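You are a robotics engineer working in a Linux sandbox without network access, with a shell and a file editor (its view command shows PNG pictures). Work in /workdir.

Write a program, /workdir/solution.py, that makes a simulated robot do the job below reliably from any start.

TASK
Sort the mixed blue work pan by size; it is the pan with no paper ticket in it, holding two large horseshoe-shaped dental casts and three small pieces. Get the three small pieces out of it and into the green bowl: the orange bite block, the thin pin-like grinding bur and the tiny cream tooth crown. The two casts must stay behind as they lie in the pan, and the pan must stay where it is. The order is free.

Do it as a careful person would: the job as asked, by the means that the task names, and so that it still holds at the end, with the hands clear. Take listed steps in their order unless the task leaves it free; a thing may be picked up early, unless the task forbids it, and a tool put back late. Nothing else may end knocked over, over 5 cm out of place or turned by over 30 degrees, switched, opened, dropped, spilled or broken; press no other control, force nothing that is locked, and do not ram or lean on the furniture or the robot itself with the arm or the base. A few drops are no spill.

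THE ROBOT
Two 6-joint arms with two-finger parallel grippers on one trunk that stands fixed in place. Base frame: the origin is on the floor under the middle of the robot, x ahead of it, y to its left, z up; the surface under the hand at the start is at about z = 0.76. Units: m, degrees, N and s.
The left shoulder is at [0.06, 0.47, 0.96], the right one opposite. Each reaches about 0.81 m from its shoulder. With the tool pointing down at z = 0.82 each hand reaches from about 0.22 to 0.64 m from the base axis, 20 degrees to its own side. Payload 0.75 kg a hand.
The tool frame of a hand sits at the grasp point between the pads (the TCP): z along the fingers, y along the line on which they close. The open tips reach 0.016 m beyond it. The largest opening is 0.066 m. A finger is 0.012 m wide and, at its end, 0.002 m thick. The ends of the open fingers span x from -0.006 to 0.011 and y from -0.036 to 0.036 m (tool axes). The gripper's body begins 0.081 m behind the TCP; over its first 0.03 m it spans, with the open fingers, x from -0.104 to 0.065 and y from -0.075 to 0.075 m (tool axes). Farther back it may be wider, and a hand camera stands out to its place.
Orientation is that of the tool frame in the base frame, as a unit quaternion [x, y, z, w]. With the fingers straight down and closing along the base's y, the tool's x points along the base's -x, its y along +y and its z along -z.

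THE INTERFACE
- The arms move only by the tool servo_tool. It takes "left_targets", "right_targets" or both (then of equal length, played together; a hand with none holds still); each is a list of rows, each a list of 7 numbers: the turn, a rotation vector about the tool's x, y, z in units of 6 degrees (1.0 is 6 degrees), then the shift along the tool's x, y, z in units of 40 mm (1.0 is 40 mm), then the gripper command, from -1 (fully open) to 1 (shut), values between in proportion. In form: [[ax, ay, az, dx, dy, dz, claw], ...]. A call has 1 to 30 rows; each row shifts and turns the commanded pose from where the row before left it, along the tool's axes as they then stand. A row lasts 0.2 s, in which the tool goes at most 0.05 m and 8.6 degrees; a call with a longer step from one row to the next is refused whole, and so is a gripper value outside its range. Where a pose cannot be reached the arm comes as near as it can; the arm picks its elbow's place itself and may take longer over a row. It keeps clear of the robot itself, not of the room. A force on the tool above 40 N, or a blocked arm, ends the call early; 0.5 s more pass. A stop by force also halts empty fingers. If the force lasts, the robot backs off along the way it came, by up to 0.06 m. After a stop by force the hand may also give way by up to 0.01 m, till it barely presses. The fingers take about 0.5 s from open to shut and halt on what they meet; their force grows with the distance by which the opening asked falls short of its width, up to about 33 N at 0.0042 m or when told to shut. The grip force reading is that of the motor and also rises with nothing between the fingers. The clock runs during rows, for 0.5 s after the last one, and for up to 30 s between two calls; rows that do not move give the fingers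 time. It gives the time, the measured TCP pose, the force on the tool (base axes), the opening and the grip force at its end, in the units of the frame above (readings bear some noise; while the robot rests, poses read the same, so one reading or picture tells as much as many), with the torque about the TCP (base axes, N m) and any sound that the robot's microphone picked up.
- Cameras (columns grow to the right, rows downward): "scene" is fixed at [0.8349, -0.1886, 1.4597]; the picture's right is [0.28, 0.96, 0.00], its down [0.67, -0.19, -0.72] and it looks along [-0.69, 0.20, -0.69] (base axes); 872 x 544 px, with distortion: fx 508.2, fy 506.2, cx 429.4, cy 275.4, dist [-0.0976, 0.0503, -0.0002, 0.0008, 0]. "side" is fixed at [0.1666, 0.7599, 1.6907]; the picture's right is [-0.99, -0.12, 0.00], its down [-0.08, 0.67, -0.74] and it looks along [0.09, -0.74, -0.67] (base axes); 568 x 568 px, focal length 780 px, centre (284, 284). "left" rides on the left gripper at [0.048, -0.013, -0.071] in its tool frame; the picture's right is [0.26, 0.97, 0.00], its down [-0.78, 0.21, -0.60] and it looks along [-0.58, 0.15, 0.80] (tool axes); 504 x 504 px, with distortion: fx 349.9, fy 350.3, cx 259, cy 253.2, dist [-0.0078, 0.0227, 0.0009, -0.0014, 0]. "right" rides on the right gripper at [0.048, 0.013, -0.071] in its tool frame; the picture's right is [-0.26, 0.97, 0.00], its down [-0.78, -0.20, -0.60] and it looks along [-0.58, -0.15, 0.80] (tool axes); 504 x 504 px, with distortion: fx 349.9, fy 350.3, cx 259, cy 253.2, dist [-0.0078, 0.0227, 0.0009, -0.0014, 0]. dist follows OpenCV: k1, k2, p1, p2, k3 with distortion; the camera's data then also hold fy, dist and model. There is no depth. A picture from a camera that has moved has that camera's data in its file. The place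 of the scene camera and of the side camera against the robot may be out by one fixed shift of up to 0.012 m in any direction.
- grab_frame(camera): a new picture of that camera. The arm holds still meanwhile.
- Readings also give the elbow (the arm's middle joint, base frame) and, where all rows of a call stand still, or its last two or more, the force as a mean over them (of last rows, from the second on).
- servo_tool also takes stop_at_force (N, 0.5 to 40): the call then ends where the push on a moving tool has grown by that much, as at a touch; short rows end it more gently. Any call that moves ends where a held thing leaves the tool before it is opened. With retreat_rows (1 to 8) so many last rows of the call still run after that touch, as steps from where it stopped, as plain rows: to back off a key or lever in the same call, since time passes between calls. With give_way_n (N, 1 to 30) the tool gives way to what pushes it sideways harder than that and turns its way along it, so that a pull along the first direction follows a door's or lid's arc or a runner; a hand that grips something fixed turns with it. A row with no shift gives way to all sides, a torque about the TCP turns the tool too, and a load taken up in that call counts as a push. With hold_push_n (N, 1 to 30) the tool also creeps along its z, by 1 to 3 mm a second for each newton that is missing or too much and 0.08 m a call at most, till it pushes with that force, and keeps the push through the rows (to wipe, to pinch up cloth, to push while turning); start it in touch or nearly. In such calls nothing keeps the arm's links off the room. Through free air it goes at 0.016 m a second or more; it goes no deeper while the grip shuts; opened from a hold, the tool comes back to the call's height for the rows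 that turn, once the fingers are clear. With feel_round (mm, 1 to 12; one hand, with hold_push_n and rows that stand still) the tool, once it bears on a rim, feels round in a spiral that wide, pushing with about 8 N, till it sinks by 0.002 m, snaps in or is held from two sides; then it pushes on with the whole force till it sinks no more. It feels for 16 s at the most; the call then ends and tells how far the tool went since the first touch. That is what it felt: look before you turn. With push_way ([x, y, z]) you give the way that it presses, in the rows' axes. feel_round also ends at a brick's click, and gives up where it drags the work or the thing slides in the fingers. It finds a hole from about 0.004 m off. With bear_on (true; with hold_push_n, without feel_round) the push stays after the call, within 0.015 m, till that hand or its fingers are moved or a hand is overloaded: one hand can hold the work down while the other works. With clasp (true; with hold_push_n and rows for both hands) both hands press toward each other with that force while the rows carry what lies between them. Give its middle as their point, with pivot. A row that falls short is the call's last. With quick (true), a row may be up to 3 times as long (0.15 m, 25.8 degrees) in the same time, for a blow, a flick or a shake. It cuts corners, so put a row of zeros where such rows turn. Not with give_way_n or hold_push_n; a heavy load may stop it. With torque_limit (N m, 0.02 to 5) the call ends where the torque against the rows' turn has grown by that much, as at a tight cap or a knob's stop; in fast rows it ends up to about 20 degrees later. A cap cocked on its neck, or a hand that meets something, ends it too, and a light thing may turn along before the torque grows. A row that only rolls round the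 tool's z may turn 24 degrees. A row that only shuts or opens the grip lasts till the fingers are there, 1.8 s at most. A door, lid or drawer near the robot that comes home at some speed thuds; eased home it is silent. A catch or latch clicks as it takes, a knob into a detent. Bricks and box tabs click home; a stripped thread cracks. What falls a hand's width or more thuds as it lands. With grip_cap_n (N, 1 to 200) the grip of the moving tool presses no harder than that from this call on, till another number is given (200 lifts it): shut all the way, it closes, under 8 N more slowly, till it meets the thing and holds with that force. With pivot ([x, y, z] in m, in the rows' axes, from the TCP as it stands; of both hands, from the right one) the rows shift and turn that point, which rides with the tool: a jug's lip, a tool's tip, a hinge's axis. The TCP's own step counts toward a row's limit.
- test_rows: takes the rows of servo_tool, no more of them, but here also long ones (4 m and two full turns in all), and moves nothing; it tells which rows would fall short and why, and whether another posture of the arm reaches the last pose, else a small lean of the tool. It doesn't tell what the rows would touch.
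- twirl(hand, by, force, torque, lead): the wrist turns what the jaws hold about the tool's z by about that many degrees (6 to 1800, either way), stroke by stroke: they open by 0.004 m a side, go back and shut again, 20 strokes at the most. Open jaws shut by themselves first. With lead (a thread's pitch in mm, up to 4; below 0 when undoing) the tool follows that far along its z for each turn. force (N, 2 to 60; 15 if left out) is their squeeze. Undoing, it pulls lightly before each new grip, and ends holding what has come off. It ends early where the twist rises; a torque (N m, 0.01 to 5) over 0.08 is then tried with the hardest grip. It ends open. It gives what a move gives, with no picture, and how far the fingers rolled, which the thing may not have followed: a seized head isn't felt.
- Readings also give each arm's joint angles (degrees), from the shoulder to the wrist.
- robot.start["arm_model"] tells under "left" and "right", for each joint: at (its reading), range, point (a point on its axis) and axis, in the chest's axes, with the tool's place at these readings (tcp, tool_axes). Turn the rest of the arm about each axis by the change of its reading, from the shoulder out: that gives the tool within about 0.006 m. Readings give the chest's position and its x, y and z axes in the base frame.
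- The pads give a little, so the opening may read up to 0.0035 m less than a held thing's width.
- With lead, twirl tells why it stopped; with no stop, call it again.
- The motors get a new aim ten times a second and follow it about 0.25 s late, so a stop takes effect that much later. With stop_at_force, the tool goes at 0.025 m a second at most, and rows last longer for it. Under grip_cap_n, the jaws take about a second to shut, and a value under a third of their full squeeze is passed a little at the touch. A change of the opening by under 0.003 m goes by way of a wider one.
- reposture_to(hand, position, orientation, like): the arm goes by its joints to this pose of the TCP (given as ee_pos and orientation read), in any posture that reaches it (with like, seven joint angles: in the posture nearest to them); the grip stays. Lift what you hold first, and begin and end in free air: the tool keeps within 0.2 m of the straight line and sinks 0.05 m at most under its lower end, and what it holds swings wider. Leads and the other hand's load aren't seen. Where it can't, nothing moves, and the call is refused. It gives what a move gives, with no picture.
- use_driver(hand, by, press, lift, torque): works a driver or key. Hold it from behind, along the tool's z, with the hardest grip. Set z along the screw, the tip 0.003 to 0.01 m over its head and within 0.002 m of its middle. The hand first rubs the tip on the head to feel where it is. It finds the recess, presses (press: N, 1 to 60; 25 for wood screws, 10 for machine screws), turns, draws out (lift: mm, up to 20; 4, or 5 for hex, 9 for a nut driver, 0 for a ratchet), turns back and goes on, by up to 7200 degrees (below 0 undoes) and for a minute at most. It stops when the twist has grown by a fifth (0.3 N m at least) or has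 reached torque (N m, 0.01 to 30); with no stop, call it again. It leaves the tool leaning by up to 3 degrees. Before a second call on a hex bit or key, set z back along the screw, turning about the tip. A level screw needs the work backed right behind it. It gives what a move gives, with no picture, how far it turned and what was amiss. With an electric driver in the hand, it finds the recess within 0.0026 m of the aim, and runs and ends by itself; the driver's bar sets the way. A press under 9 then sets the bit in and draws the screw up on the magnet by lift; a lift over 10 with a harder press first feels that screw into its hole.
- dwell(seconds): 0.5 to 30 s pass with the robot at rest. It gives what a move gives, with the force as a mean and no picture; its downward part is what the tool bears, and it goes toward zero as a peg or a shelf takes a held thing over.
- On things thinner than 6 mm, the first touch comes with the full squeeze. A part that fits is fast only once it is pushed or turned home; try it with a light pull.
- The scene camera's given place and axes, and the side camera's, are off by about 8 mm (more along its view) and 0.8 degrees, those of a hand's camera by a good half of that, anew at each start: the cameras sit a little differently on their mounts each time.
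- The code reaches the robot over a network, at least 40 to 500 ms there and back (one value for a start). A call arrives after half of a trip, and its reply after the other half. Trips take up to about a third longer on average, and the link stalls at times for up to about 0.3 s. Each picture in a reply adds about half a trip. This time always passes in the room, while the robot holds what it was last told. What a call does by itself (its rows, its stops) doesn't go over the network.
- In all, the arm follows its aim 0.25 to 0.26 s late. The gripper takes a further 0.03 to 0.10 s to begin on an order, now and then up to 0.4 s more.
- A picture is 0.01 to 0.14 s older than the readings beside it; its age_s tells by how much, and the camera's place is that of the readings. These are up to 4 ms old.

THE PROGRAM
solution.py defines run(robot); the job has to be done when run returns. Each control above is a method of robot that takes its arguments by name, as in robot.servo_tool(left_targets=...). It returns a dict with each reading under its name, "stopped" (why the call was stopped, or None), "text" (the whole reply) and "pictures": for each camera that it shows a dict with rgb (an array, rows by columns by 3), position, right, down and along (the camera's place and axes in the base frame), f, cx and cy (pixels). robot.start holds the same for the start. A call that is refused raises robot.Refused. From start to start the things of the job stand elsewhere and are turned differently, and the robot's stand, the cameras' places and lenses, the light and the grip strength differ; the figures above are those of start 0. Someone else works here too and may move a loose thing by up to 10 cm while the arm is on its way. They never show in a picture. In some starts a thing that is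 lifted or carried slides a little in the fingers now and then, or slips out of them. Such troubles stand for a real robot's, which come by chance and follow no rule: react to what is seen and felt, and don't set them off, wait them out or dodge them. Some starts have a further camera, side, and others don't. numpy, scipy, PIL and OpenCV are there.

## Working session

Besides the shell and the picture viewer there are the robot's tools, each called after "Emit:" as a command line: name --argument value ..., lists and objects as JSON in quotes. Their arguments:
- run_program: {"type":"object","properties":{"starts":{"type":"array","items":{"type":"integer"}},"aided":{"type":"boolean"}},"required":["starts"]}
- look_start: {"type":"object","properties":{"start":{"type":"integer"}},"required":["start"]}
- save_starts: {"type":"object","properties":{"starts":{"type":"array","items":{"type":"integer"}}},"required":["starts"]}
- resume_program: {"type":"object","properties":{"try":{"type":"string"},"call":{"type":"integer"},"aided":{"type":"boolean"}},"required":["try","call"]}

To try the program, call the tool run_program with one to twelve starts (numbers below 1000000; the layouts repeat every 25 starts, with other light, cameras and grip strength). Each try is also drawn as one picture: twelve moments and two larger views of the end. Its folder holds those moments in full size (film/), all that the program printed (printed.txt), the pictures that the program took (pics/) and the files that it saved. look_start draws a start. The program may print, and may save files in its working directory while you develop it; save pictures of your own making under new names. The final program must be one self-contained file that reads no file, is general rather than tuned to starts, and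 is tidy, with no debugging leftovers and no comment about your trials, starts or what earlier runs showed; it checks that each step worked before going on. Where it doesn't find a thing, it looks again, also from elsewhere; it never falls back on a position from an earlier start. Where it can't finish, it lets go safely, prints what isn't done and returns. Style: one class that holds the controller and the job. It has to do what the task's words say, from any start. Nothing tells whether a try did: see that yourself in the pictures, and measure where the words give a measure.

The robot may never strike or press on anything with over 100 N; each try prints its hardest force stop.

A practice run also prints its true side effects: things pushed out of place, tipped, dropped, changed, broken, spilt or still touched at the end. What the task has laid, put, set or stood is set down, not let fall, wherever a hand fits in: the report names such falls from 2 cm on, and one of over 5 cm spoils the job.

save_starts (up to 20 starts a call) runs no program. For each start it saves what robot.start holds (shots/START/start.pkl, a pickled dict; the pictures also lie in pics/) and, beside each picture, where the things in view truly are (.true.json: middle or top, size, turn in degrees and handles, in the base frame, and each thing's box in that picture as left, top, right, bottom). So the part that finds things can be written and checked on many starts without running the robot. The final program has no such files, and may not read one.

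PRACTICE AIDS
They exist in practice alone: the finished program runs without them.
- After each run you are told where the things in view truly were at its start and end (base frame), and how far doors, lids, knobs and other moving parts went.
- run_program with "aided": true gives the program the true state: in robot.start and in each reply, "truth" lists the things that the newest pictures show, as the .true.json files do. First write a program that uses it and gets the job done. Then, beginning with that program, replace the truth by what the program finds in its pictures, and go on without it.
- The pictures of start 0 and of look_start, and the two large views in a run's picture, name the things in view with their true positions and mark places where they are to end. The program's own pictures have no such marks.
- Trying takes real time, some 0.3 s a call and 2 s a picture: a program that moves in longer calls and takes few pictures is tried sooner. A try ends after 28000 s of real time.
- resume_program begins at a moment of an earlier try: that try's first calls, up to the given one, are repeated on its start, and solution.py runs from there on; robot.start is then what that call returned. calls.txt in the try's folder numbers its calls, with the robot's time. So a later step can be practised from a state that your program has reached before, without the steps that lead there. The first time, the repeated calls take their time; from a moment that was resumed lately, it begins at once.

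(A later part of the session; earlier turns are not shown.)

```bash
cd /workdir; cat src/p3_det.py src/p4_move.py
```

```text
    # ---- The pieces ----

    def plan_view(self, view, thing, height):
        """The picture laid flat on a level over the floor of the pan or the bowl, with a map of
        where that level is in view."""
        x, y = np.meshgrid(*(np.arange(-half, half, CELL) for half in PLAN_SIZE[thing]))
        points = np.dstack([x, y, 0 * x + height + FLOOR[thing]])
        camera = self.camera_pose(view, thing)
        eye, pixels = camera[:3, 3], project(view.picture, camera, points)
        shown = (sample(self.unhidden(view), pixels, 0) > 0.99) & (unit(points - eye) @ camera[:3, 2] > 0.6)
        if thing == "pan":
            limit = np.array([PAN_IN, PAN_FLOOR_END, 1])
            rays = (points.clip(-limit, limit) - eye).reshape(-1, 3)
            for half_width in (PAN_IN + 0.0005, PAN_RIM):
                shown &= pan_hit(eye, rays, half_width).reshape(x.shape) > 0.999
            shown &= sample(cv2.dilate(cv2.erode(view.green, disc(9)), disc(14)), pixels, 0) < 0.5
            inside = (abs(points) < limit).all(2)
        else:
            inside = np.hypot(x, y) < BOWL_RADII[1]
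        rgb = cv2.remap(view.rgb, pixels.astype(np.float32), None, cv2.INTER_LINEAR,
                        borderMode=cv2.BORDER_REPLICATE)
        return SimpleNamespace(rgb=rgb, shown=shown, inside=inside, places=points[..., :2])

    @staticmethod
    def large_things(plan):
        """A mask for each large patch on the pan's floor that is not blue and, unlike glare, has sharp edges."""
        red, _, blue = cv2.split(plan.rgb)
        around = cv2.morphologyEx(blue, cv2.MORPH_CLOSE, disc(20))
        grey = (red + 5) / (blue + 5)
        mask = (((red > 0.72 * blue) & (blue < 0.88 * around)) | (red > blue + 6)
                | (grey > cv2.morphologyEx(grey, cv2.MORPH_OPEN, disc(20)) + 0.3))
        mask = cv2.morphologyEx(mask.astype(np.uint8), cv2.MORPH_CLOSE, disc(3))
        cores = cv2.morphologyEx(mask * (plan.shown & plan.inside), cv2.MORPH_OPEN, disc(4))
        count, labels, stats, _ = cv2.connectedComponentsWithStats(cores)
        patches = [labels == i for i in range(1, count) if stats[i, cv2.CC_STAT_AREA] * CELL ** 2 > 3e-4]
        sharpness = cv2.morphologyEx(plan.rgb, cv2.MORPH_GRADIENT, disc(3)).max(2)
        edge = cv2.erode(cores, disc(1)) < cores
        return [patch for patch in patches if np.percentile(sharpness[patch & edge], 40) > 14]

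    def beside_piece(self, name, x, y):
        """How far these places in the pan lie outside the piece's footprint."""
        spot, (length, width, _) = self.spots[name], PIECES[name].size
        offset = (x - spot.place[0] + 1j * (y - spot.place[1])) * np.exp(-1j * spot.angle)
        return np.maximum(abs(offset.real) - length / 2, abs(offset.imag) - width / 2)

    def map_casts(self, view):
        """Add the large pale things in this view to the map of what the fingers must avoid."""
        plan = self.plan_view(view, "pan", CAST_HEIGHT / 2)
        if "bite block" in self.spots:
            plan.inside &= self.beside_piece("bite block", *cv2.split(plan.places)) > 0.006
        cast = np.zeros_like(plan.shown)
        for patch in self.large_things(plan):
            if np.median(warmth(plan.rgb[patch])) < 0.2:
                cast |= patch
        self.cast_votes = np.clip(self.cast_votes + 2.0 * cast - plan.shown, -0.5, 1.5)
        self.cast_distance = CELL * cv2.distanceTransform((self.cast_votes <= 0).astype(np.uint8), cv2.DIST_L2, 3)

    def outline_scores(self, name, thing, plans, angles):
        """For each angle and every second cell, how well the piece's outline stands out there.
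        Its probes on the piece are to be paler and greyer than those on the floor beside them; the
        bur, which mirrors what is round it, may also show as a thin line of any colour."""
        piece, layers = PIECES[name], []
        for plan in plans:
            red, green, blue = cv2.split(plan.rgb)
            own, other, share = (blue, (red + green) / 2, 0.7) if thing == "pan" else (green, red, 1.0)
            thin = abs(plan.rgb - cv2.medianBlur(plan.rgb.astype(np.uint8), 15)).max(2)
            cues = [share * other - own, 200 * (other + 5) / (own + 5), 1.5 * cv2.GaussianBlur(thin, (0, 0), 1.2)]
            layers.append(np.where(plan.shown, cues, np.nan))
        on_piece = np.min(layers, 0)[[0, 1, 2, 1]]
        on_floor = on_piece.copy()
        on_floor[3] = np.minimum(on_floor[3], 145)
        if thing == "pan" and name != "bite block":
            for patch in self.large_things(plans[-1]):
                on_floor[3, patch] = np.inf
        on_piece, on_floor = shifter(on_piece), shifter(on_floor)

        scores = np.zeros((len(angles), *plans[0].shown[::2, ::2].shape), np.float32)
        for score, angle in zip(scores, angles):
            for probe in piece.probes:
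                on, *beside = (np.array(probe) @ frame((0, 0, angle))[:2, :2].T / CELL).round().astype(int)
                paler, greyer, thinner, grey_enough = on_piece(on) - reduce(np.maximum, map(on_floor, beside))
                if name == "bur":
                    contrast = np.maximum(np.minimum(np.maximum(paler, greyer), grey_enough), thinner).clip(-5)
                else:
                    contrast = np.minimum(paler, grey_enough).clip(-5)
                score += np.where(np.isnan(contrast), 0.25, contrast / (abs(contrast) + 12))
        return scores / len(piece.probes)

    def candidates(self, view, name, thing):
        """The places in the pan or the bowl that look most like the piece: each with its angle,
        its merit and whether it also has the piece's own colour."""
        piece = PIECES[name]
        plans = [self.plan_view(view, thing, height) for height in piece.levels]
        angles = np.radians([0] if name == "crown" else np.arange(0, 180, 5))
        scores = self.outline_scores(name, thing, plans, angles)
        places, best = plans[0].places[::2, ::2], scores.max(0) * plans[0].inside[::2, ::2]
        found = []
        while best.max() > FAINT and len(found) < 8:
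            merit = best.max()
            distance = norm(places - places[np.unravel_index(best.argmax(), best.shape)], axis=2)
            best[distance < 0.008 + piece.size[0] / 3] = 0
            weights = (scores[:, distance < 0.008] - merit + 0.1).clip(0) ** 2
            place = weights.sum(0) @ places[distance < 0.008] / weights.sum()
            angle = np.angle(weights.sum(1) @ np.exp(2j * angles)) / 2
            points = place + np.array([probe[0] for probe in piece.probes]) @ frame((0, 0, angle))[:2, :2].T
            colours = sample(plans[-1].rgb, (points[None] + PLAN_SIZE[thing]) / CELL, 0)[0]
            red, green, blue = colours.T
            tinted = {"bur": (green - 0.4 * red - 0.6 * blue)[green > red + 10].max(initial=0) > 4,
                      "crown": np.median(warmth(colours)) < 0.35 and np.median(red - 0.6 * blue) > 0,
                      "bite block": np.median(warmth(colours)) > 0.17}[name]
            found.append(SimpleNamespace(place=place, angle=angle, merit=merit, tinted=tinted))
        return found

    def sight(self, view, name):
        """Note where the view shows the piece in the pan; False if it does not show it. Where the
        piece was last seen a faint outline will do, elsewhere it must be beyond doubt."""
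        known, rated = self.spots.get(name), []
        for spot in self.candidates(view, name, "pan"):
            if known and norm(spot.place - known.place) < 0.012:
                spot.angle = spot.angle if spot.merit > PIECES[name].sure else known.angle
                rated.append((spot.merit + 0.2, spot))
            elif spot.tinted and spot.merit > PIECES[name].sure:
                rated.append((spot.merit, spot))
        if rated:
            self.spots[name] = max(rated, key=lambda pair: pair[0])[1]
        return bool(rated)

    # ---- Moving ----

    def send(self, hand, rows, **options):
        """Play the rows; returns why they were stopped, if they were."""
        claw = float(np.clip(1 - 2 * self.arms[hand].opening / FULL_OPENING, -1, 1))
        rows = [[float(value) for value in row] + [claw] for row in rows]
        for first in range(0, len(rows), 30):
            self.reading = self.robot.servo_tool(**{hand + "_targets": rows[first:first + 30]}, **options)
            if self.reading["stopped"]:
                return self.reading["stopped"]
        return None

    def rows_through(self, hand, commands):
        """The rows that take the commanded pose through these sets of joint angles."""
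        poses, rows = [self.forward(hand, joints)[0] for joints in commands], []
        for before, after in zip(poses, poses[1:]):
            change = inv(before) @ after
            turn, shift = turn_of(change), change[:3, 3]
            parts = 1 + int(max(norm(shift) / 0.045, np.degrees(norm(turn)) / 8))
            for i in range(parts):
                along = frame(turn * i / parts)[:3, :3].T @ shift
                rows.append(np.r_[np.degrees(turn) / 6, along / 0.04] / parts)
        return rows + [np.zeros(6)]

    def move(self, hand, *targets, step=0.02):
        """Lead the tips in straight lines through these poses; returns why it stopped, if it did.

        Friction holds each joint still within a band round its command, so the command of a joint
        that turns back first jumps across that band, which is learnt from how the moves end."""
        arm, error = self.arms[hand], self.state[STATE[hand + " arm"]]
        joints = self.read_joints(hand)
        here = self.tips(hand)
        to_tool = inv(here) @ self.forward(hand, joints + error)[0]
        slack, way = arm.slack, np.zeros(6)
        commands, run = [joints + SAG + slack], np.zeros(6)
        for target in targets:
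            turn, shift = turn_of(inv(here) @ target), target[:3, 3] - here[:3, 3]
            parts = 1 + int(max(norm(shift) / step, np.degrees(norm(turn)) / (300 * step)))
            for share in np.arange(1, parts + 1) / parts:
                pose = placed(here @ frame(turn * share), here[:3, 3] + share * shift)
                pose = self.leaned(hand, pose, MOST_STRETCH + 0.01)
                wanted = self.inverse(hand, pose @ to_tool, joints + error) - error
                moving = abs(wanted - joints) > np.radians(0.04)
                turning = moving & (np.sign(wanted - joints) != way)
                way = np.where(moving, np.sign(wanted - joints), way)
                run = np.where(turning, 0, run) + abs(wanted - joints)
                slack = np.where(moving, way * arm.band, slack)
                if turning.any() and share * parts < 1.5:
                    commands.append(joints + SAG + slack)
                joints = wanted
                commands.append(joints + SAG + slack)
            here = pose

        stopped = self.send(hand, self.rows_through(hand, commands))
        if stopped:
            arm.slack = -SAG
            return stopped
        short = joints - self.read_joints(hand)
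        lesson = short * (run > np.radians(0.15))
        arm.band = np.clip(arm.band + 0.15 * way * lesson, 0.7 * DEAD_BAND, DEAD_BAND + np.radians(0.3))
        arm.slack = slack + short - np.where(abs(lesson) > np.radians(0.8), 0.7, 0.35) * lesson
        return None

    def go(self, hand, *targets, step=0.02, within=0.004):
        """Move through the poses and correct until the tips are at the last one; True if they are."""
        for attempt in range(5):
            stopped = self.move(hand, *targets, step=step)
            if not self.still_holds(hand):
                return False
            tips = self.tips(hand)[:3, 3]
            if stopped:
                ends = [tips] + [target[:3, 3] for target in targets]
                detours = [norm(tips - a) + norm(b - tips) - norm(b - a) for a, b in zip(ends[1:], ends[2:])]
                if detours and min(detours) < 0.01:
                    targets = targets[1 + int(np.argmin(detours)):]
                step = min(step, 0.01)
            elif norm(tips - targets[-1][:3, 3]) < within:
                return True
            else:
                targets = targets[-1:]
        return norm(tips - targets[-1][:3, 3]) < 2 * within

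    def creep(self, hand, sideways, down, slack):
        """A small, exact step in which the shoulder takes the tips down and the wrist takes them
        sideways. The commands first go to the given places within the joints' friction bands."""
        arm, joints = self.arms[hand], self.read_joints(hand)
        tool, jacobian = self.forward(hand, joints + self.state[STATE[hand + " arm"]])
        effect = jacobian[:3] + np.cross(jacobian[3:].T, tool[:3, :3] @ TIP).T
        change = np.zeros(6)
        change[1] = -down / effect[2, 1]
        change[3:5] = np.linalg.solve(effect[:2, 3:5], sideways - effect[:2, 1] * change[1])
        commands = [joints + SAG + arm.slack, joints + change + SAG + slack]
        stopped = self.send(hand, self.rows_through(hand, commands))
        arm.slack = -SAG if stopped else slack + joints + change - self.read_joints(hand)
        return stopped

    def lower(self, hand, target, beyond=0.0):
        """Creep down to the target, or that much beyond it; True if the tips met something first."""
        arm = self.arms[hand]
        slack = np.r_[0, 0.85 * arm.band[1], 0, arm.slack[3:]]
        held_back, free_force = 0.0, None
        for count in range(30):
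            tips = self.tips(hand)[:3, 3]
            sideways, height = target[:2, 3] - tips[:2], tips[2] - target[2, 3]
            step = min(max(0.6 * (height - 0.002), 0.0015), height + beyond)
            if count < 3 and norm(sideways) > 0.0015 + 0.2 * max(height, 0):
                step = 0.0
            elif step < 0.0007:
                return False
            if self.creep(hand, 0.7 * sideways * (held_back < 0.0015), step, slack):
                return True
            slack = arm.slack.copy()
            sunk, force = tips[2] - self.tips(hand)[2, 3], self.reading[hand + "_ft_force"][2]
            held_back = max(0.0, held_back + step - sunk)
            if sunk > 0.0007 or free_force is None:
                held_back, free_force = min(held_back, 0.001), max(force, 3.0)
            elif held_back > 0.007 or (held_back > 0.002 and force > free_force + 3):
                return True
        return False

    def grip(self, hand, opening, force=200):
        """Set the fingers and wait for them; returns the opening that they read."""
        self.arms[hand].opening = opening
        self.send(hand, [np.zeros(6)] * (5 if opening == 0 else 3), grip_cap_n=force)
        return self.reading[hand + "_grip_width"]

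    # ---- Choosing poses ----

    @staticmethod
    def gripper_points(hand, opening):
        """Points on the lower faces of the gripper, counted from the point between its tips, and on
        the line from there to its camera. The first twelve are the corners of the tips."""
        points = [(x * (0.005 + 0.025 * up) + 0.004 * (1 - up), side * (opening / 2 + 0.002 * out + 0.04 * up * out),
                   TIP[2] - 0.096 * up)
                  for up in np.linspace(0, 1, 13) for x in (-1, 0, 1) for side in (-1, 1) for out in (0, 1)]
        camera = np.array([0.048, 0.013 if hand == "right" else -0.013, -0.071])
        points += list(np.linspace(TIP, camera, 8)[3:])
        points += product((0.042, 0.052, 0.062), camera[1] + np.array([-0.014, 0, 0.014]), (-0.062, -0.081))
        points += product(np.linspace(-0.03, 0.03, 5), np.linspace(-0.075, 0.075, 11), [-0.081])
        points += product(np.linspace(-0.104, -0.04, 6), np.linspace(-0.04, 0.04, 5), [-0.085])
        return np.array(points) - TIP

    def clearance(self, points, name):
        """The distance of each point from the pan's walls, the bowl's wall and the casts. The other
        pieces count too, but as they may be brushed, with some millimetres added."""
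        def distance(beside, above):
            return np.hypot(beside.clip(0), above.clip(0)) + np.maximum(beside, above).clip(None, 0)

        x, y, z = np.moveaxis(apply(inv(self.frame_of("pan", self.state)), points), -1, 0)
        wall = np.maximum(abs(x) - PAN_IN, abs(y) - PAN_FLOOR_END)
        nearest = distance(np.maximum(-wall, wall - 0.007), z - pan_wall_height(y))
        if self.cast_distance is not None:
            rows, columns = self.cast_distance.shape
            beside = self.cast_distance[((y + PLAN_SIZE["pan"][1]) / CELL).astype(int).clip(0, rows - 1),
                                        ((x + PLAN_SIZE["pan"][0]) / CELL).astype(int).clip(0, columns - 1)]
            nearest = np.minimum(nearest, distance(np.where(wall < 0, beside, 1), z - CAST_HEIGHT))
        for other in self.spots.keys() - {name}:
            above = z - PAN_FLOOR - PIECES[other].size[2] - 0.005
            nearest = np.minimum(nearest, 0.005 + distance(self.beside_piece(other, x, y), above))
        x, y, z = np.moveaxis(apply(inv(self.frame_of("bowl", self.state)), points), -1, 0)
        radius = np.hypot(x, y)
        beside = np.maximum(np.interp(z, BOWL_HEIGHTS, BOWL_RADII) - radius, radius - BOWL_RIM)
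        return np.minimum(nearest, distance(beside, z - BOWL_HEIGHT))

    def room(self, hand, name, poses, opening):
        """How far the gripper stays from everything else, at a pose of the tips or at several."""
        points = self.gripper_points(hand, opening) @ np.swapaxes(poses[..., :3, :3], -1, -2)
        return self.clearance(points + poses[..., None, :3, 3], name).min(-1)

    @staticmethod
    def leaning_poses(yaws, yaw_costs, roll):
        """Poses at these yaws with all leans, and for each a cost that favours an upright tool."""
        turn, pitch, lean = np.array(list(product(range(len(yaws)), range(-35, 36, 5), range(-6, 7)))).T
        angles = np.c_[np.asarray(yaws)[turn], np.radians(pitch), np.radians(lean * roll / 2)]
        poses = np.tile(np.eye(4), (len(turn), 1, 1))
        poses[:, :3, :3] = Rotation.from_euler("ZYX", angles).as_matrix() @ DOWN[:3, :3]
        return poses, np.asarray(yaw_costs)[turn] + (pitch / 16) ** 2 + (lean / 2) ** 2

    def best_pose(self, hand, name, poses, costs, opening, ample):
        """Of the poses, the one that best keeps the arm bent and ample room round the gripper, and
        its cost; the cost is infinite if none will do."""
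        twist, stretch = abs(self.twist(hand, poses)), self.stretch(hand, poses)
        costs = costs + (twist / 1.8) ** 2 + ((stretch - EASY_STRETCH).clip(0) / 0.03) ** 2
        costs[(stretch > MOST_STRETCH) | (twist > np.radians(155))] = np.inf
        order, pose, cost = np.argsort(costs), poses[0], np.inf
        for few in np.array_split(order, len(order) // 500 + 1):
            if costs[few[0]] >= min(cost, 20):
                break
            room = self.room(hand, name, poses[few], opening)
            totals = np.where(room < LEAST_ROOM, np.inf, costs[few] + ((ample - room).clip(0) / 0.0035) ** 2)
            if totals.min() < cost:
                pose, cost = poses[few[totals.argmin()]], totals.min()
        return pose, cost

    def straddling(self, name, hand, poses, opening, slide):
        """The poses, or one, moved to where the open fingers straddle the piece."""
        piece, poses = PIECES[name], poses.copy()
        middle = apply(self.frame_of("pan", self.state), (*self.spots[name].place, PAN_FLOOR + piece.size[2] / 2))
        lowest = (poses[..., 2, :3] @ self.gripper_points(hand, opening)[:12].T).min(-1)
        along = (np.maximum(piece.tips, 0.2 * piece.tips - lowest) - piece.size[2] / 2) / poses[..., 2, 2]
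        poses[..., :3, 3] = middle + poses[..., :3, 2] * along[..., None] + slide * unit(poses[..., :3, 0] * (1, 1, 0))
        return poses

    def plan_grasp(self, name, hand):
        """The cheapest way for this hand to take the piece; its cost is infinite if there is none.
        Each try that has failed makes grasps like it dearer."""
        best = SimpleNamespace(cost=np.inf)
        for way, shift in product(PIECES[name].ways, (0, -1, 1, -2, 2)):
            if way.cost + shift ** 2 >= best.cost:
                continue
            if way.skew is None:
                yaws, costs = self.state[2] + np.radians(np.arange(0, 360, 15)), np.zeros(24)
            else:
                skews = np.tile(np.linspace(-3, 3, 9), 2)
                yaws = self.state[2] + self.spots[name].angle + np.radians(
                    way.angle + way.skew * skews + np.repeat([0, 180], 9))
                costs = skews ** 2
            for yaw in self.arms[hand].missed[name]:
                costs += 3 * (abs(wrapped(yaws - yaw)) < 0.4)
            poses, costs = self.leaning_poses(yaws, costs + way.cost + shift ** 2, way.roll)
            poses = self.straddling(name, hand, poses, way.opening, shift * way.slide)
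            pose, cost = self.best_pose(hand, name, poses, costs, way.opening, 0.013)
            if cost < best.cost:
                best = SimpleNamespace(cost=cost, pose=pose, opening=way.opening, slide=shift * way.slide,
                                       angle=self.state[2] + self.spots[name].angle)
        return best

    def grasp_pose(self, name, hand, grasp):
        """The planned grasp, at the place where the piece was last seen."""
        return self.straddling(name, hand, grasp.pose, grasp.opening, grasp.slide)

    def still_suits(self, name, hand, grasp):
        """False if the piece has since been seen to lie so that the planned grasp will not do."""
        pose, turn = self.grasp_pose(name, hand, grasp), self.state[2] + self.spots[name].angle - grasp.angle
        return (norm(pose[:2, 3] - grasp.pose[:2, 3]) < 0.025 and abs(wrapped(2 * turn)) < np.radians(24)
                and self.room(hand, name, pose, grasp.opening) > 0)

    def release_pose(self, name, hand):
        """The pose in which the held piece is just over the bowl's floor, or over what lies there;
        None if the hand cannot get there."""
        bowl, load, tips = self.frame_of("bowl", self.state), self.arms[hand].load, self.tips(hand)
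        opening = self.reading[hand + "_grip_width"] + RELEASE_GAP
        support = BOWL_FLOOR + max([PIECES[other].size[2] for other in self.delivered], default=0)
        turns = np.array([0, -0.4, 0.4, -0.8, 0.8, -1.6, 1.6])
        poses, costs = self.leaning_poses(self.yaw_of(tips) + turns, 2 * turns ** 2, 5)
        poses, costs = poses[costs < 6], costs[costs < 6]
        shifts = np.array(list(product(*[(0, -0.005, 0.005, -0.01, 0.01)] * 2, (0, 0.004, 0.009, 0.015, 0.024))))
        costs = (costs[:, None] + ((shifts / (0.012, 0.012, 0.005)) ** 2).sum(1)).ravel()
        poses, shifts = np.repeat(poses, len(shifts), 0), np.tile(shifts, (len(poses), 1))

        turned = np.vstack([load, self.gripper_points(hand, opening)[:12]]) @ np.swapaxes(poses[:, :3, :3], 1, 2)
        shifts[:, :2] -= turned[:, :len(load), :2].mean(1)
        under = np.interp(norm(turned[..., :2] + shifts[:, None, :2], axis=2), BOWL_RADII, BOWL_HEIGHTS)
        shifts[:, 2] += (np.maximum(under, support) - turned[..., 2]).max(1) + 0.001
        poses[:, :3, 3] = apply(bowl, shifts)
        pose, cost = self.best_pose(hand, name, poses, costs, opening, 0.009)
        return pose if np.isfinite(cost) else None

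    @staticmethod
    def yaw_of(pose):
        return np.arctan2(-pose[..., 1, 0], -pose[..., 0, 0])

    def twist(self, hand, pose):
        """How far the wrist is turned at a pose, or at several, from facing away from the shoulder."""
        outwards = pose[..., :2, 3] - self.arms[hand].shoulder[:2]
        return wrapped(self.yaw_of(pose) - np.arctan2(outwards[..., 1], outwards[..., 0]))

    def turning_to(self, hand, target):
        """Poses that lead to the target, turning the way that does not wind up the wrist."""
        here = self.tips(hand)
        turn = self.twist(hand, target) - self.twist(hand, here)
        if abs(turn) < 2:
            return [target]
        halfway = frame((0, 0, self.yaw_of(here) + turn / 2)) @ DOWN
        return [self.aloft(hand, (here[:3, 3] + target[:3, 3]) / 2, halfway), target]

    def aloft(self, hand, position, like):
        """A pose in free air, turned like the given one but leaned as far as the reach asks."""
        return self.leaned(hand, placed(like, position), (EASY_STRETCH + MOST_STRETCH) / 2)

    def over_bowl(self, height):
        return apply(self.frame_of("bowl", self.state), (0, 0, height))

    def gate(self, near):
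        """The point over the pan's middle part through which to go to or from a place in it."""
        pan = self.frame_of("pan", self.state)
        x, y, _ = apply(inv(pan), near)
        return apply(pan, (np.clip(x, -0.015, 0.015), np.clip(y, -0.04, 0.03), CARRY_HEIGHT))

    def facing_pan(self, hand):
        """Upright, with the hand's camera looking across the pan and away from the shoulder."""
        pan = self.frame_of("pan", self.state)
        behind = apply(inv(pan), self.arms[hand].shoulder)[0] < 0
        return pan @ frame((0, 0, 0 if behind else np.pi)) @ DOWN
```

```bash
cd /workdir; cat dev/hook.py dev/hook_move.py dev/t_move.py dev/ed.py dev/rep.py; ls dev runs
```

```text
# ======== development hooks (not in the final program) ========
import pickle, time, traceback
USE_TRUTH = False
np.set_printoptions(precision=1, suppress=True, linewidth=200, floatmode='fixed', sign=' ')
class Spy:
    def __init__(s, r): s.r = r; s.start = r.start; s.Refused = r.Refused; s.log = []; s.truth = {}; s.job = None; s.note(r.start); s.lines = []
    def note(s, o):
        for t in o.get('truth') or []: s.truth[t['name']] = t
    def __getattr__(s, name):
        def call(**kw):
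            o = getattr(s.r, name)(**kw); s.note(o); j = s.job
            e = {k: v for k, v in o.items() if k != 'pictures'}
            if o.get('pictures'): e['pictures'] = {c: dict(p, rgb=cv2.imencode('.png', p['rgb'])[1]) for c, p in o['pictures'].items()}
            s.log.append(dict(call=name, kw=kw, o=e, stack=[f.name for f in traceback.extract_stack() if hasattr(PanSorter, f.name)], state=j.state.copy(), cov=j.covariance.copy(), holds={h: a.holds for h, a in j.arms.items()}, delivered=list(j.delivered)))
            if o.get('stopped'): j.say('STOP', o['stopped'][:160])
            if 'sound' in o.get('text', '').lower(): j.say('SOUND', [l for l in o['text'].split('\n') if 'sound' in l.lower()])
            return o
        return call
NAMES = {'bite block': 'bite block', 'bur': 'grinding bur', 'crown': 'porcelain crown'}
class Dev(PanSorter):
    def say(s, *a): s.robot.lines.append(f"{len(s.robot.log):3d} {s.reading['time_s']:5.1f} " + ' '.join(map(str, a)))
    def true_spot(s, name):
        T = s.robot.truth
        if NAMES[name] not in T or 'blue work pan' not in T: return None
        P = T['blue work pan']; Tp = frame((0, 0, np.radians(P['yaw'])), (*P['centre'][:2], TABLE)); t = T[NAMES[name]]
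        return SimpleNamespace(place=apply(inv(Tp), t['centre'])[:2], angle=np.radians(t['yaw'] - P['yaw'] + (90 if name == 'bur' else 0)), whole=True, z=t['centre'][2])
    def move(s, hand, *targets, **kw):
        r = super().move(hand, *targets, **kw); a = s.arms[hand]; t = s.tips(hand)
        s.say('  mv', hand[0], s.robot.log[-1]['stack'][-4:-1][0] if 0 else '/'.join(n for n in s.robot.log[-1]['stack'] if n not in ('run', 'sort', 'transfer', 'move', 'send')), 'z%.1f' % ((t[2, 3] - TABLE) * 1e3), 'err', (t[:3, 3] - targets[-1][:3, 3]) * 1e3, 'rot%.1f' % np.degrees(norm(turn_of(inv(t) @ targets[-1]))), 'F', np.round(s.reading[hand + '_ft_force']).astype(int), 'w', s.reading[hand + '_grip_width'])
        s.robot.log[-1].update(target=targets[-1], band=a.band.copy(), slack=a.slack.copy())
        return r
    def creep(s, hand, sideways, down, slack):
        t0 = s.tips(hand); r = super().creep(hand, sideways, down, slack); t = s.tips(hand)
        s.say('  cr', hand[0], 'z%.1f' % ((t[2, 3] - TABLE) * 1e3), 'ask', np.r_[sideways, -down] * 1e3, 'got', (t[:3, 3] - t0[:3, 3]) * 1e3, 'F', np.round(s.reading[hand + '_ft_force']).astype(int), 'w', s.reading[hand + '_grip_width'])
        return r
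    def look(s, hand):
        v = super().look(hand); s.say('  look', {k: (int(a), b) for k, (a, b) in v.support.items()}); 
        [e for e in s.robot.log if e['kw'].get('camera') == hand][-1].update(after=s.state.copy(), reading={k: x for k, x in s.reading.items() if k != 'pictures'})
        return v
    def sight(s, view, name):
        r = super().sight(view, name); t = s.true_spot(name)
        s.say('  sight', name, r, r and s.spots[name].place * 1e3, r and 'm%.2f' % s.spots[name].merit, 'err', r and t and (s.spots[name].place - t.place) * 1e3)
        if USE_TRUTH and t and (not r or norm(s.spots[name].place - t.place) > .006) and abs(t.place[0]) < PAN_IN:
            s.say('TRUTH USED', name); s.spots[name] = t; r = True
        return r
    def plan_grasp(s, name, hand):
        g = super().plan_grasp(name, hand)
        if g.cost < 1e9: s.say('  plan', name, hand, g.opening, g.slide, Rotation.from_matrix(g.pose[:3, :3] @ DOWN[:3, :3]).as_euler('ZYX', degrees=True).round(), 'cost %.1f room %.0f st %.3f' % (g.cost, s.room(hand, name, g.pose, g.opening) * 1e3, s.stretch(hand, g.pose)))
        return g
def traced(name):
    def f(s, *a, **k):
        r = getattr(PanSorter, name)(s, *a, **k); s.say(name.upper(), *[x for x in a if isinstance(x, (str, float)) or isinstance(x, list) and x and isinstance(x[0], str)], '->', r, s.reading[a[0] + '_grip_force'] if name == 'grip' else ''); return r
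    setattr(Dev, name, f)
for _n in ('survey_bench', 'put_back', 'find_bench', 'pick', 'put', 'in_bowl', 'line_up', 'search_pan', 'lower', 'grip', 'bring'): traced(_n)
def run(robot):
    spy = Spy(robot); job = Dev(spy); spy.job = job
    try: job.run()
    except Exception: print(traceback.format_exc()[-900:])
    finally:
        open('trace.txt', 'w').write('\n'.join(spy.lines) + '\n')
        start = dict(robot.start, pictures={c: dict(p, rgb=cv2.imencode('.png', p['rgb'])[1]) for c, p in robot.start['pictures'].items()})
        pickle.dump(dict(start=start, log=spy.log), open('log.pkl', 'wb'))
        print('t', job.reading['time_s'], 'calls', len(spy.log), [l[10:70] for l in spy.lines if 'False' in l and l[10] != ' ' and 'LOWER' not in l or 'STOP' in l or 'TRUTH' in l or 'SOUND' in l][:6])

# ---- practice: pretend that the bowl or the pan was moved, by shifting the estimate just before a look from above ----
_look = Dev.look
def look(s, hand):
    st = [f.name for f in traceback.extract_stack()]; rng = s.__dict__.setdefault('mrng', np.random.default_rng(int(abs(s.robot.start['left_ee_pos'][0]) * 1e4)))
    high = s.tips(hand)[2, 3] > TABLE + .095
    if high and s.cast_distance is not None and rng.random() < .3 and s.__dict__.get('cool', 0) <= 0:
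        thing = 'bowl' if 'put' in st else 'pan' if rng.random() < .7 else 'bowl'
        a = rng.uniform(0, 2 * np.pi); d = rng.uniform(.025, .1) * np.array([np.cos(a), np.sin(a)])
        s.state = s.state.copy(); old = s.state[STATE[thing][:2]].copy(); s.state[STATE[thing][:2]] += d; s.cool = 3
        v = _look(s, hand); s.say('FAKE', thing, d * 1e3, [n for n in st if n in ('put', 'line_up', 'search_pan', 'bring')], 'left', (s.state[STATE[thing][:2]] - old) * 1e3); return v
    s.cool = s.__dict__.get('cool', 0) - 1
    return _look(s, hand)
Dev.look = look
# offline: shift the estimate before logged high looks, and see whether look() recovers (fixed cameras: the start's pictures are stale, so use logged survey pictures)
import sys; sys.path.insert(0,'dev')
from rep import *
np.set_printoptions(precision=0,suppress=True)
rng=np.random.default_rng(0)
for run in sys.argv[1:]:
    j,log=load(run); fixed={}
    for e in log[:8]:
        if e['kw'].get('camera') in FIXED_CAMERAS: fixed[e['kw']['camera']]=dec(e['o']['pictures'])
    out=[]
    for i,e in enumerate(log):
        if 'after' not in e or 'bring' in e['stack']: continue
        h=e['kw']['camera']; j.reading=e['reading']; j.state=e['after'].copy()
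        if j.tips(h)[2,3]<TABLE+.095: continue
        where=[n for n in e['stack'] if n in('put','line_up','search_pan')][-1]; thing='bowl' if where=='put' else 'pan'
        for k in range(2):
            j.state=e['after'].copy(); j.covariance=e['cov'].copy(); j.arms[h].seen_at=j.read_joints(h); j.arms[h].holds='x'
            pics=dict(fixed,**{h:dec(e['o']['pictures'])}); j.robot.grab_frame=lambda camera: dict(pictures=pics[camera])
            a=rng.uniform(0,2*np.pi); d=rng.uniform(.015,.1)*np.array([np.cos(a),np.sin(a)]); t0=j.tips(h)[:3,3]
            rel0=j.state[STATE[thing][:2]]-t0[:2]; j.state[STATE[thing][:2]]+=d
            v=j.look(h); t1=j.tips(h)[:3,3]; left=(j.state[STATE[thing][:2]]-t1[:2]-rel0)*1e3
            if norm(left)>4 or abs(t1[2]-t0[2])>.003: print(run,i+1,where,'shift',d*1e3,'left',left,'tips',(t1-t0)*1e3,{k:(int(a),b) for k,(a,b) in v.support.items()})
            out.append(norm(left))
    print(run,len(out),'bad',sum(x>4 for x in out))
def sub(f,a,b,n=1):
    s=open(f).read(); assert s.count(a)>=1,('missing',a[:60]); assert n!=1 or s.count(a)==1,('multi',a[:60]); open(f,'w').write(s.replace(a,b))
def cut(f,a,b,new):
    """replace from marker a up to (not including) marker b (None = end)"""
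    s=open(f).read(); i=s.index(a); j=len(s) if b is None else s.index(b,i+1); open(f,'w').write(s[:i]+new+s[j:])
import pickle,sys,numpy as np,cv2,importlib
sys.path.insert(0,'/workdir/dev')
import core
from core import *
def dec(P): return {c:dict(p,rgb=cv2.imdecode(p['rgb'],1)) for c,p in P.items()}
def load(run):
    d=pickle.load(open(f'/workdir/runs/{run}/log.pkl','rb')); st=dict(d['start'],pictures=dec(d['start']['pictures']))
    return PanSorter(SimpleNamespace(start=st,Refused=RuntimeError)),d['log']
def joints_log(run):
    j,log=load(run); cmd={h:j.read_pose(h) for h in HANDS}; prev={h:j.read_joints(h) for h in HANDS}; pc=dict(prev); out=[]
    for i,e in enumerate(log):
        if e['call']!='servo_tool': continue
        h='left' if 'left_targets' in e['kw'] else 'right'; j.reading=e['o']; j.state=e['state']
        for r in e['kw'][h+'_targets']: cmd[h]=cmd[h]@frame(np.radians(6*np.array(r[:3])),.04*np.array(r[3:6]))
        q0=j.read_joints(h); q=j.inverse(h,j.read_pose(h),q0); qc=j.inverse(h,cmd[h],q); J=j.forward(h,q)[1]
        tau=J.T@np.r_[e['o'][h+'_ft_force'],e['o'][h+'_wrist_torque']]
        out.append(dict(i=i+1,h=h,q=q,q0=q0,lag=qc-q,lag0=qc-q0,dq=q-prev[h],dc=qc-pc[h],tau=tau,J=J,stack=e['stack'],tips=j.tips(h),n=len(e['kw'][h+'_targets']),o=e['o'],e=e)); prev[h]=q; pc[h]=qc
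    return out
NAMES = {'bite block': 'bite block', 'bur': 'grinding bur', 'crown': 'porcelain crown'}
def views(run):
    """yields (job, index, view, truth spots, entry) for each hand-camera look"""
    j,log=load(run); T={}
    for t in j.robot.start.get('truth') or []: T[t['name']]=t
    for i,e in enumerate(log):
        for t in e['o'].get('truth') or []: T[t['name']]=t
        if 'after' in e:
            h=e['kw']['camera']; j.reading=e['reading']; j.state=e['after']; j.covariance=e['cov']; j.delivered=e['delivered']; j.arms[h].holds=e['holds'][h]
            v=j.make_view(h,dec(e['o']['pictures'])[h]); S={}
            for thing,nm in (('pan','blue work pan'),('bowl','green mixing bowl')):
                if nm not in T: continue
                P=T[nm]; Tp=frame((0,0,np.radians(P['yaw']) if thing=='pan' else 0),(*P['centre'][:2],TABLE))
                for n,m in NAMES.items():
                    if m in T:
                        p=apply(inv(Tp),T[m]['centre'])
                        if (thing=='pan' and abs(p[0])<PAN_IN and abs(p[1])<.165 and p[2]<.02) or (thing=='bowl' and norm(p[:2])<.05 and p[2]<.04):
                            S[thing,n]=SimpleNamespace(place=p[:2],z=p[2],angle=np.radians(T[m].get('yaw',0)-(P['yaw'] if thing=='pan' else 0)+(90 if n=='bur' else 0)))
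            yield j,i+1,v,S,e
def crop(plan,place,r=.03,s=2):
    im=plan.rgb[...,::-1].copy(); im[~plan.shown]=im[~plan.shown]*.4+(0,0,60); c=(place-plan.places[0,0])/CELL; n=int(2*r/CELL)
    return cv2.resize(cv2.getRectSubPix(im.astype(np.uint8),(n,n),(float(c[0]),float(c[1]))),None,fx=s,fy=s)
dev:
a1.py
a10.py
a10_lib.py
a11.py
a12.py
a2.py
a3.py
a4.py
a5.py
a6.py
a7.py
a8.py
a9.py
b1.py
base0.py
c1.py
c2.py
c3.py
c4.py
c5.py
casts.png
cfg.py
common.py
core.py
core_old.py
d1.py
d2.py
d3.py
d3.sh
ed.py
ev.py
evs.py
f1.py
fl.py
g1.py
geo.py
h2.py
hist.py
hook.py
hook_move.py
hook_shuffle.py
kin.py
lamp.py
lamp2.py
lampchk.py
m1.png
m2.png
m3.png
m_bi.png
m_bu.png
m_cr.png
mk.sh
mkbur.py
mkset.py
mont.py
poses.pkl
rep.py
src_v1
src_v2
t1.py
t_dbg.py
t_locate.py
t_map.py
t_mc.py
t_mock.py
t_move.py
t_plan.py
t_replay0.py
tab.py
v1.py
viz.py
vl.py

runs:
003_start1
004_start2
004_start26
004_start5
005_start1
006_start0
006_start2
006_start4
006_start5
007_start5
008_start5
009_start10
009_start3
009_start5
010_start10
010_start6
010_start7
010_start8
011_start11
011_start12
011_start6
011_start8
011_start9
012_start11
012_start13
012_start17
013_start14
013_start15
013_start16
013_start27
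014_start28
014_start29
014_start30
014_start32
```

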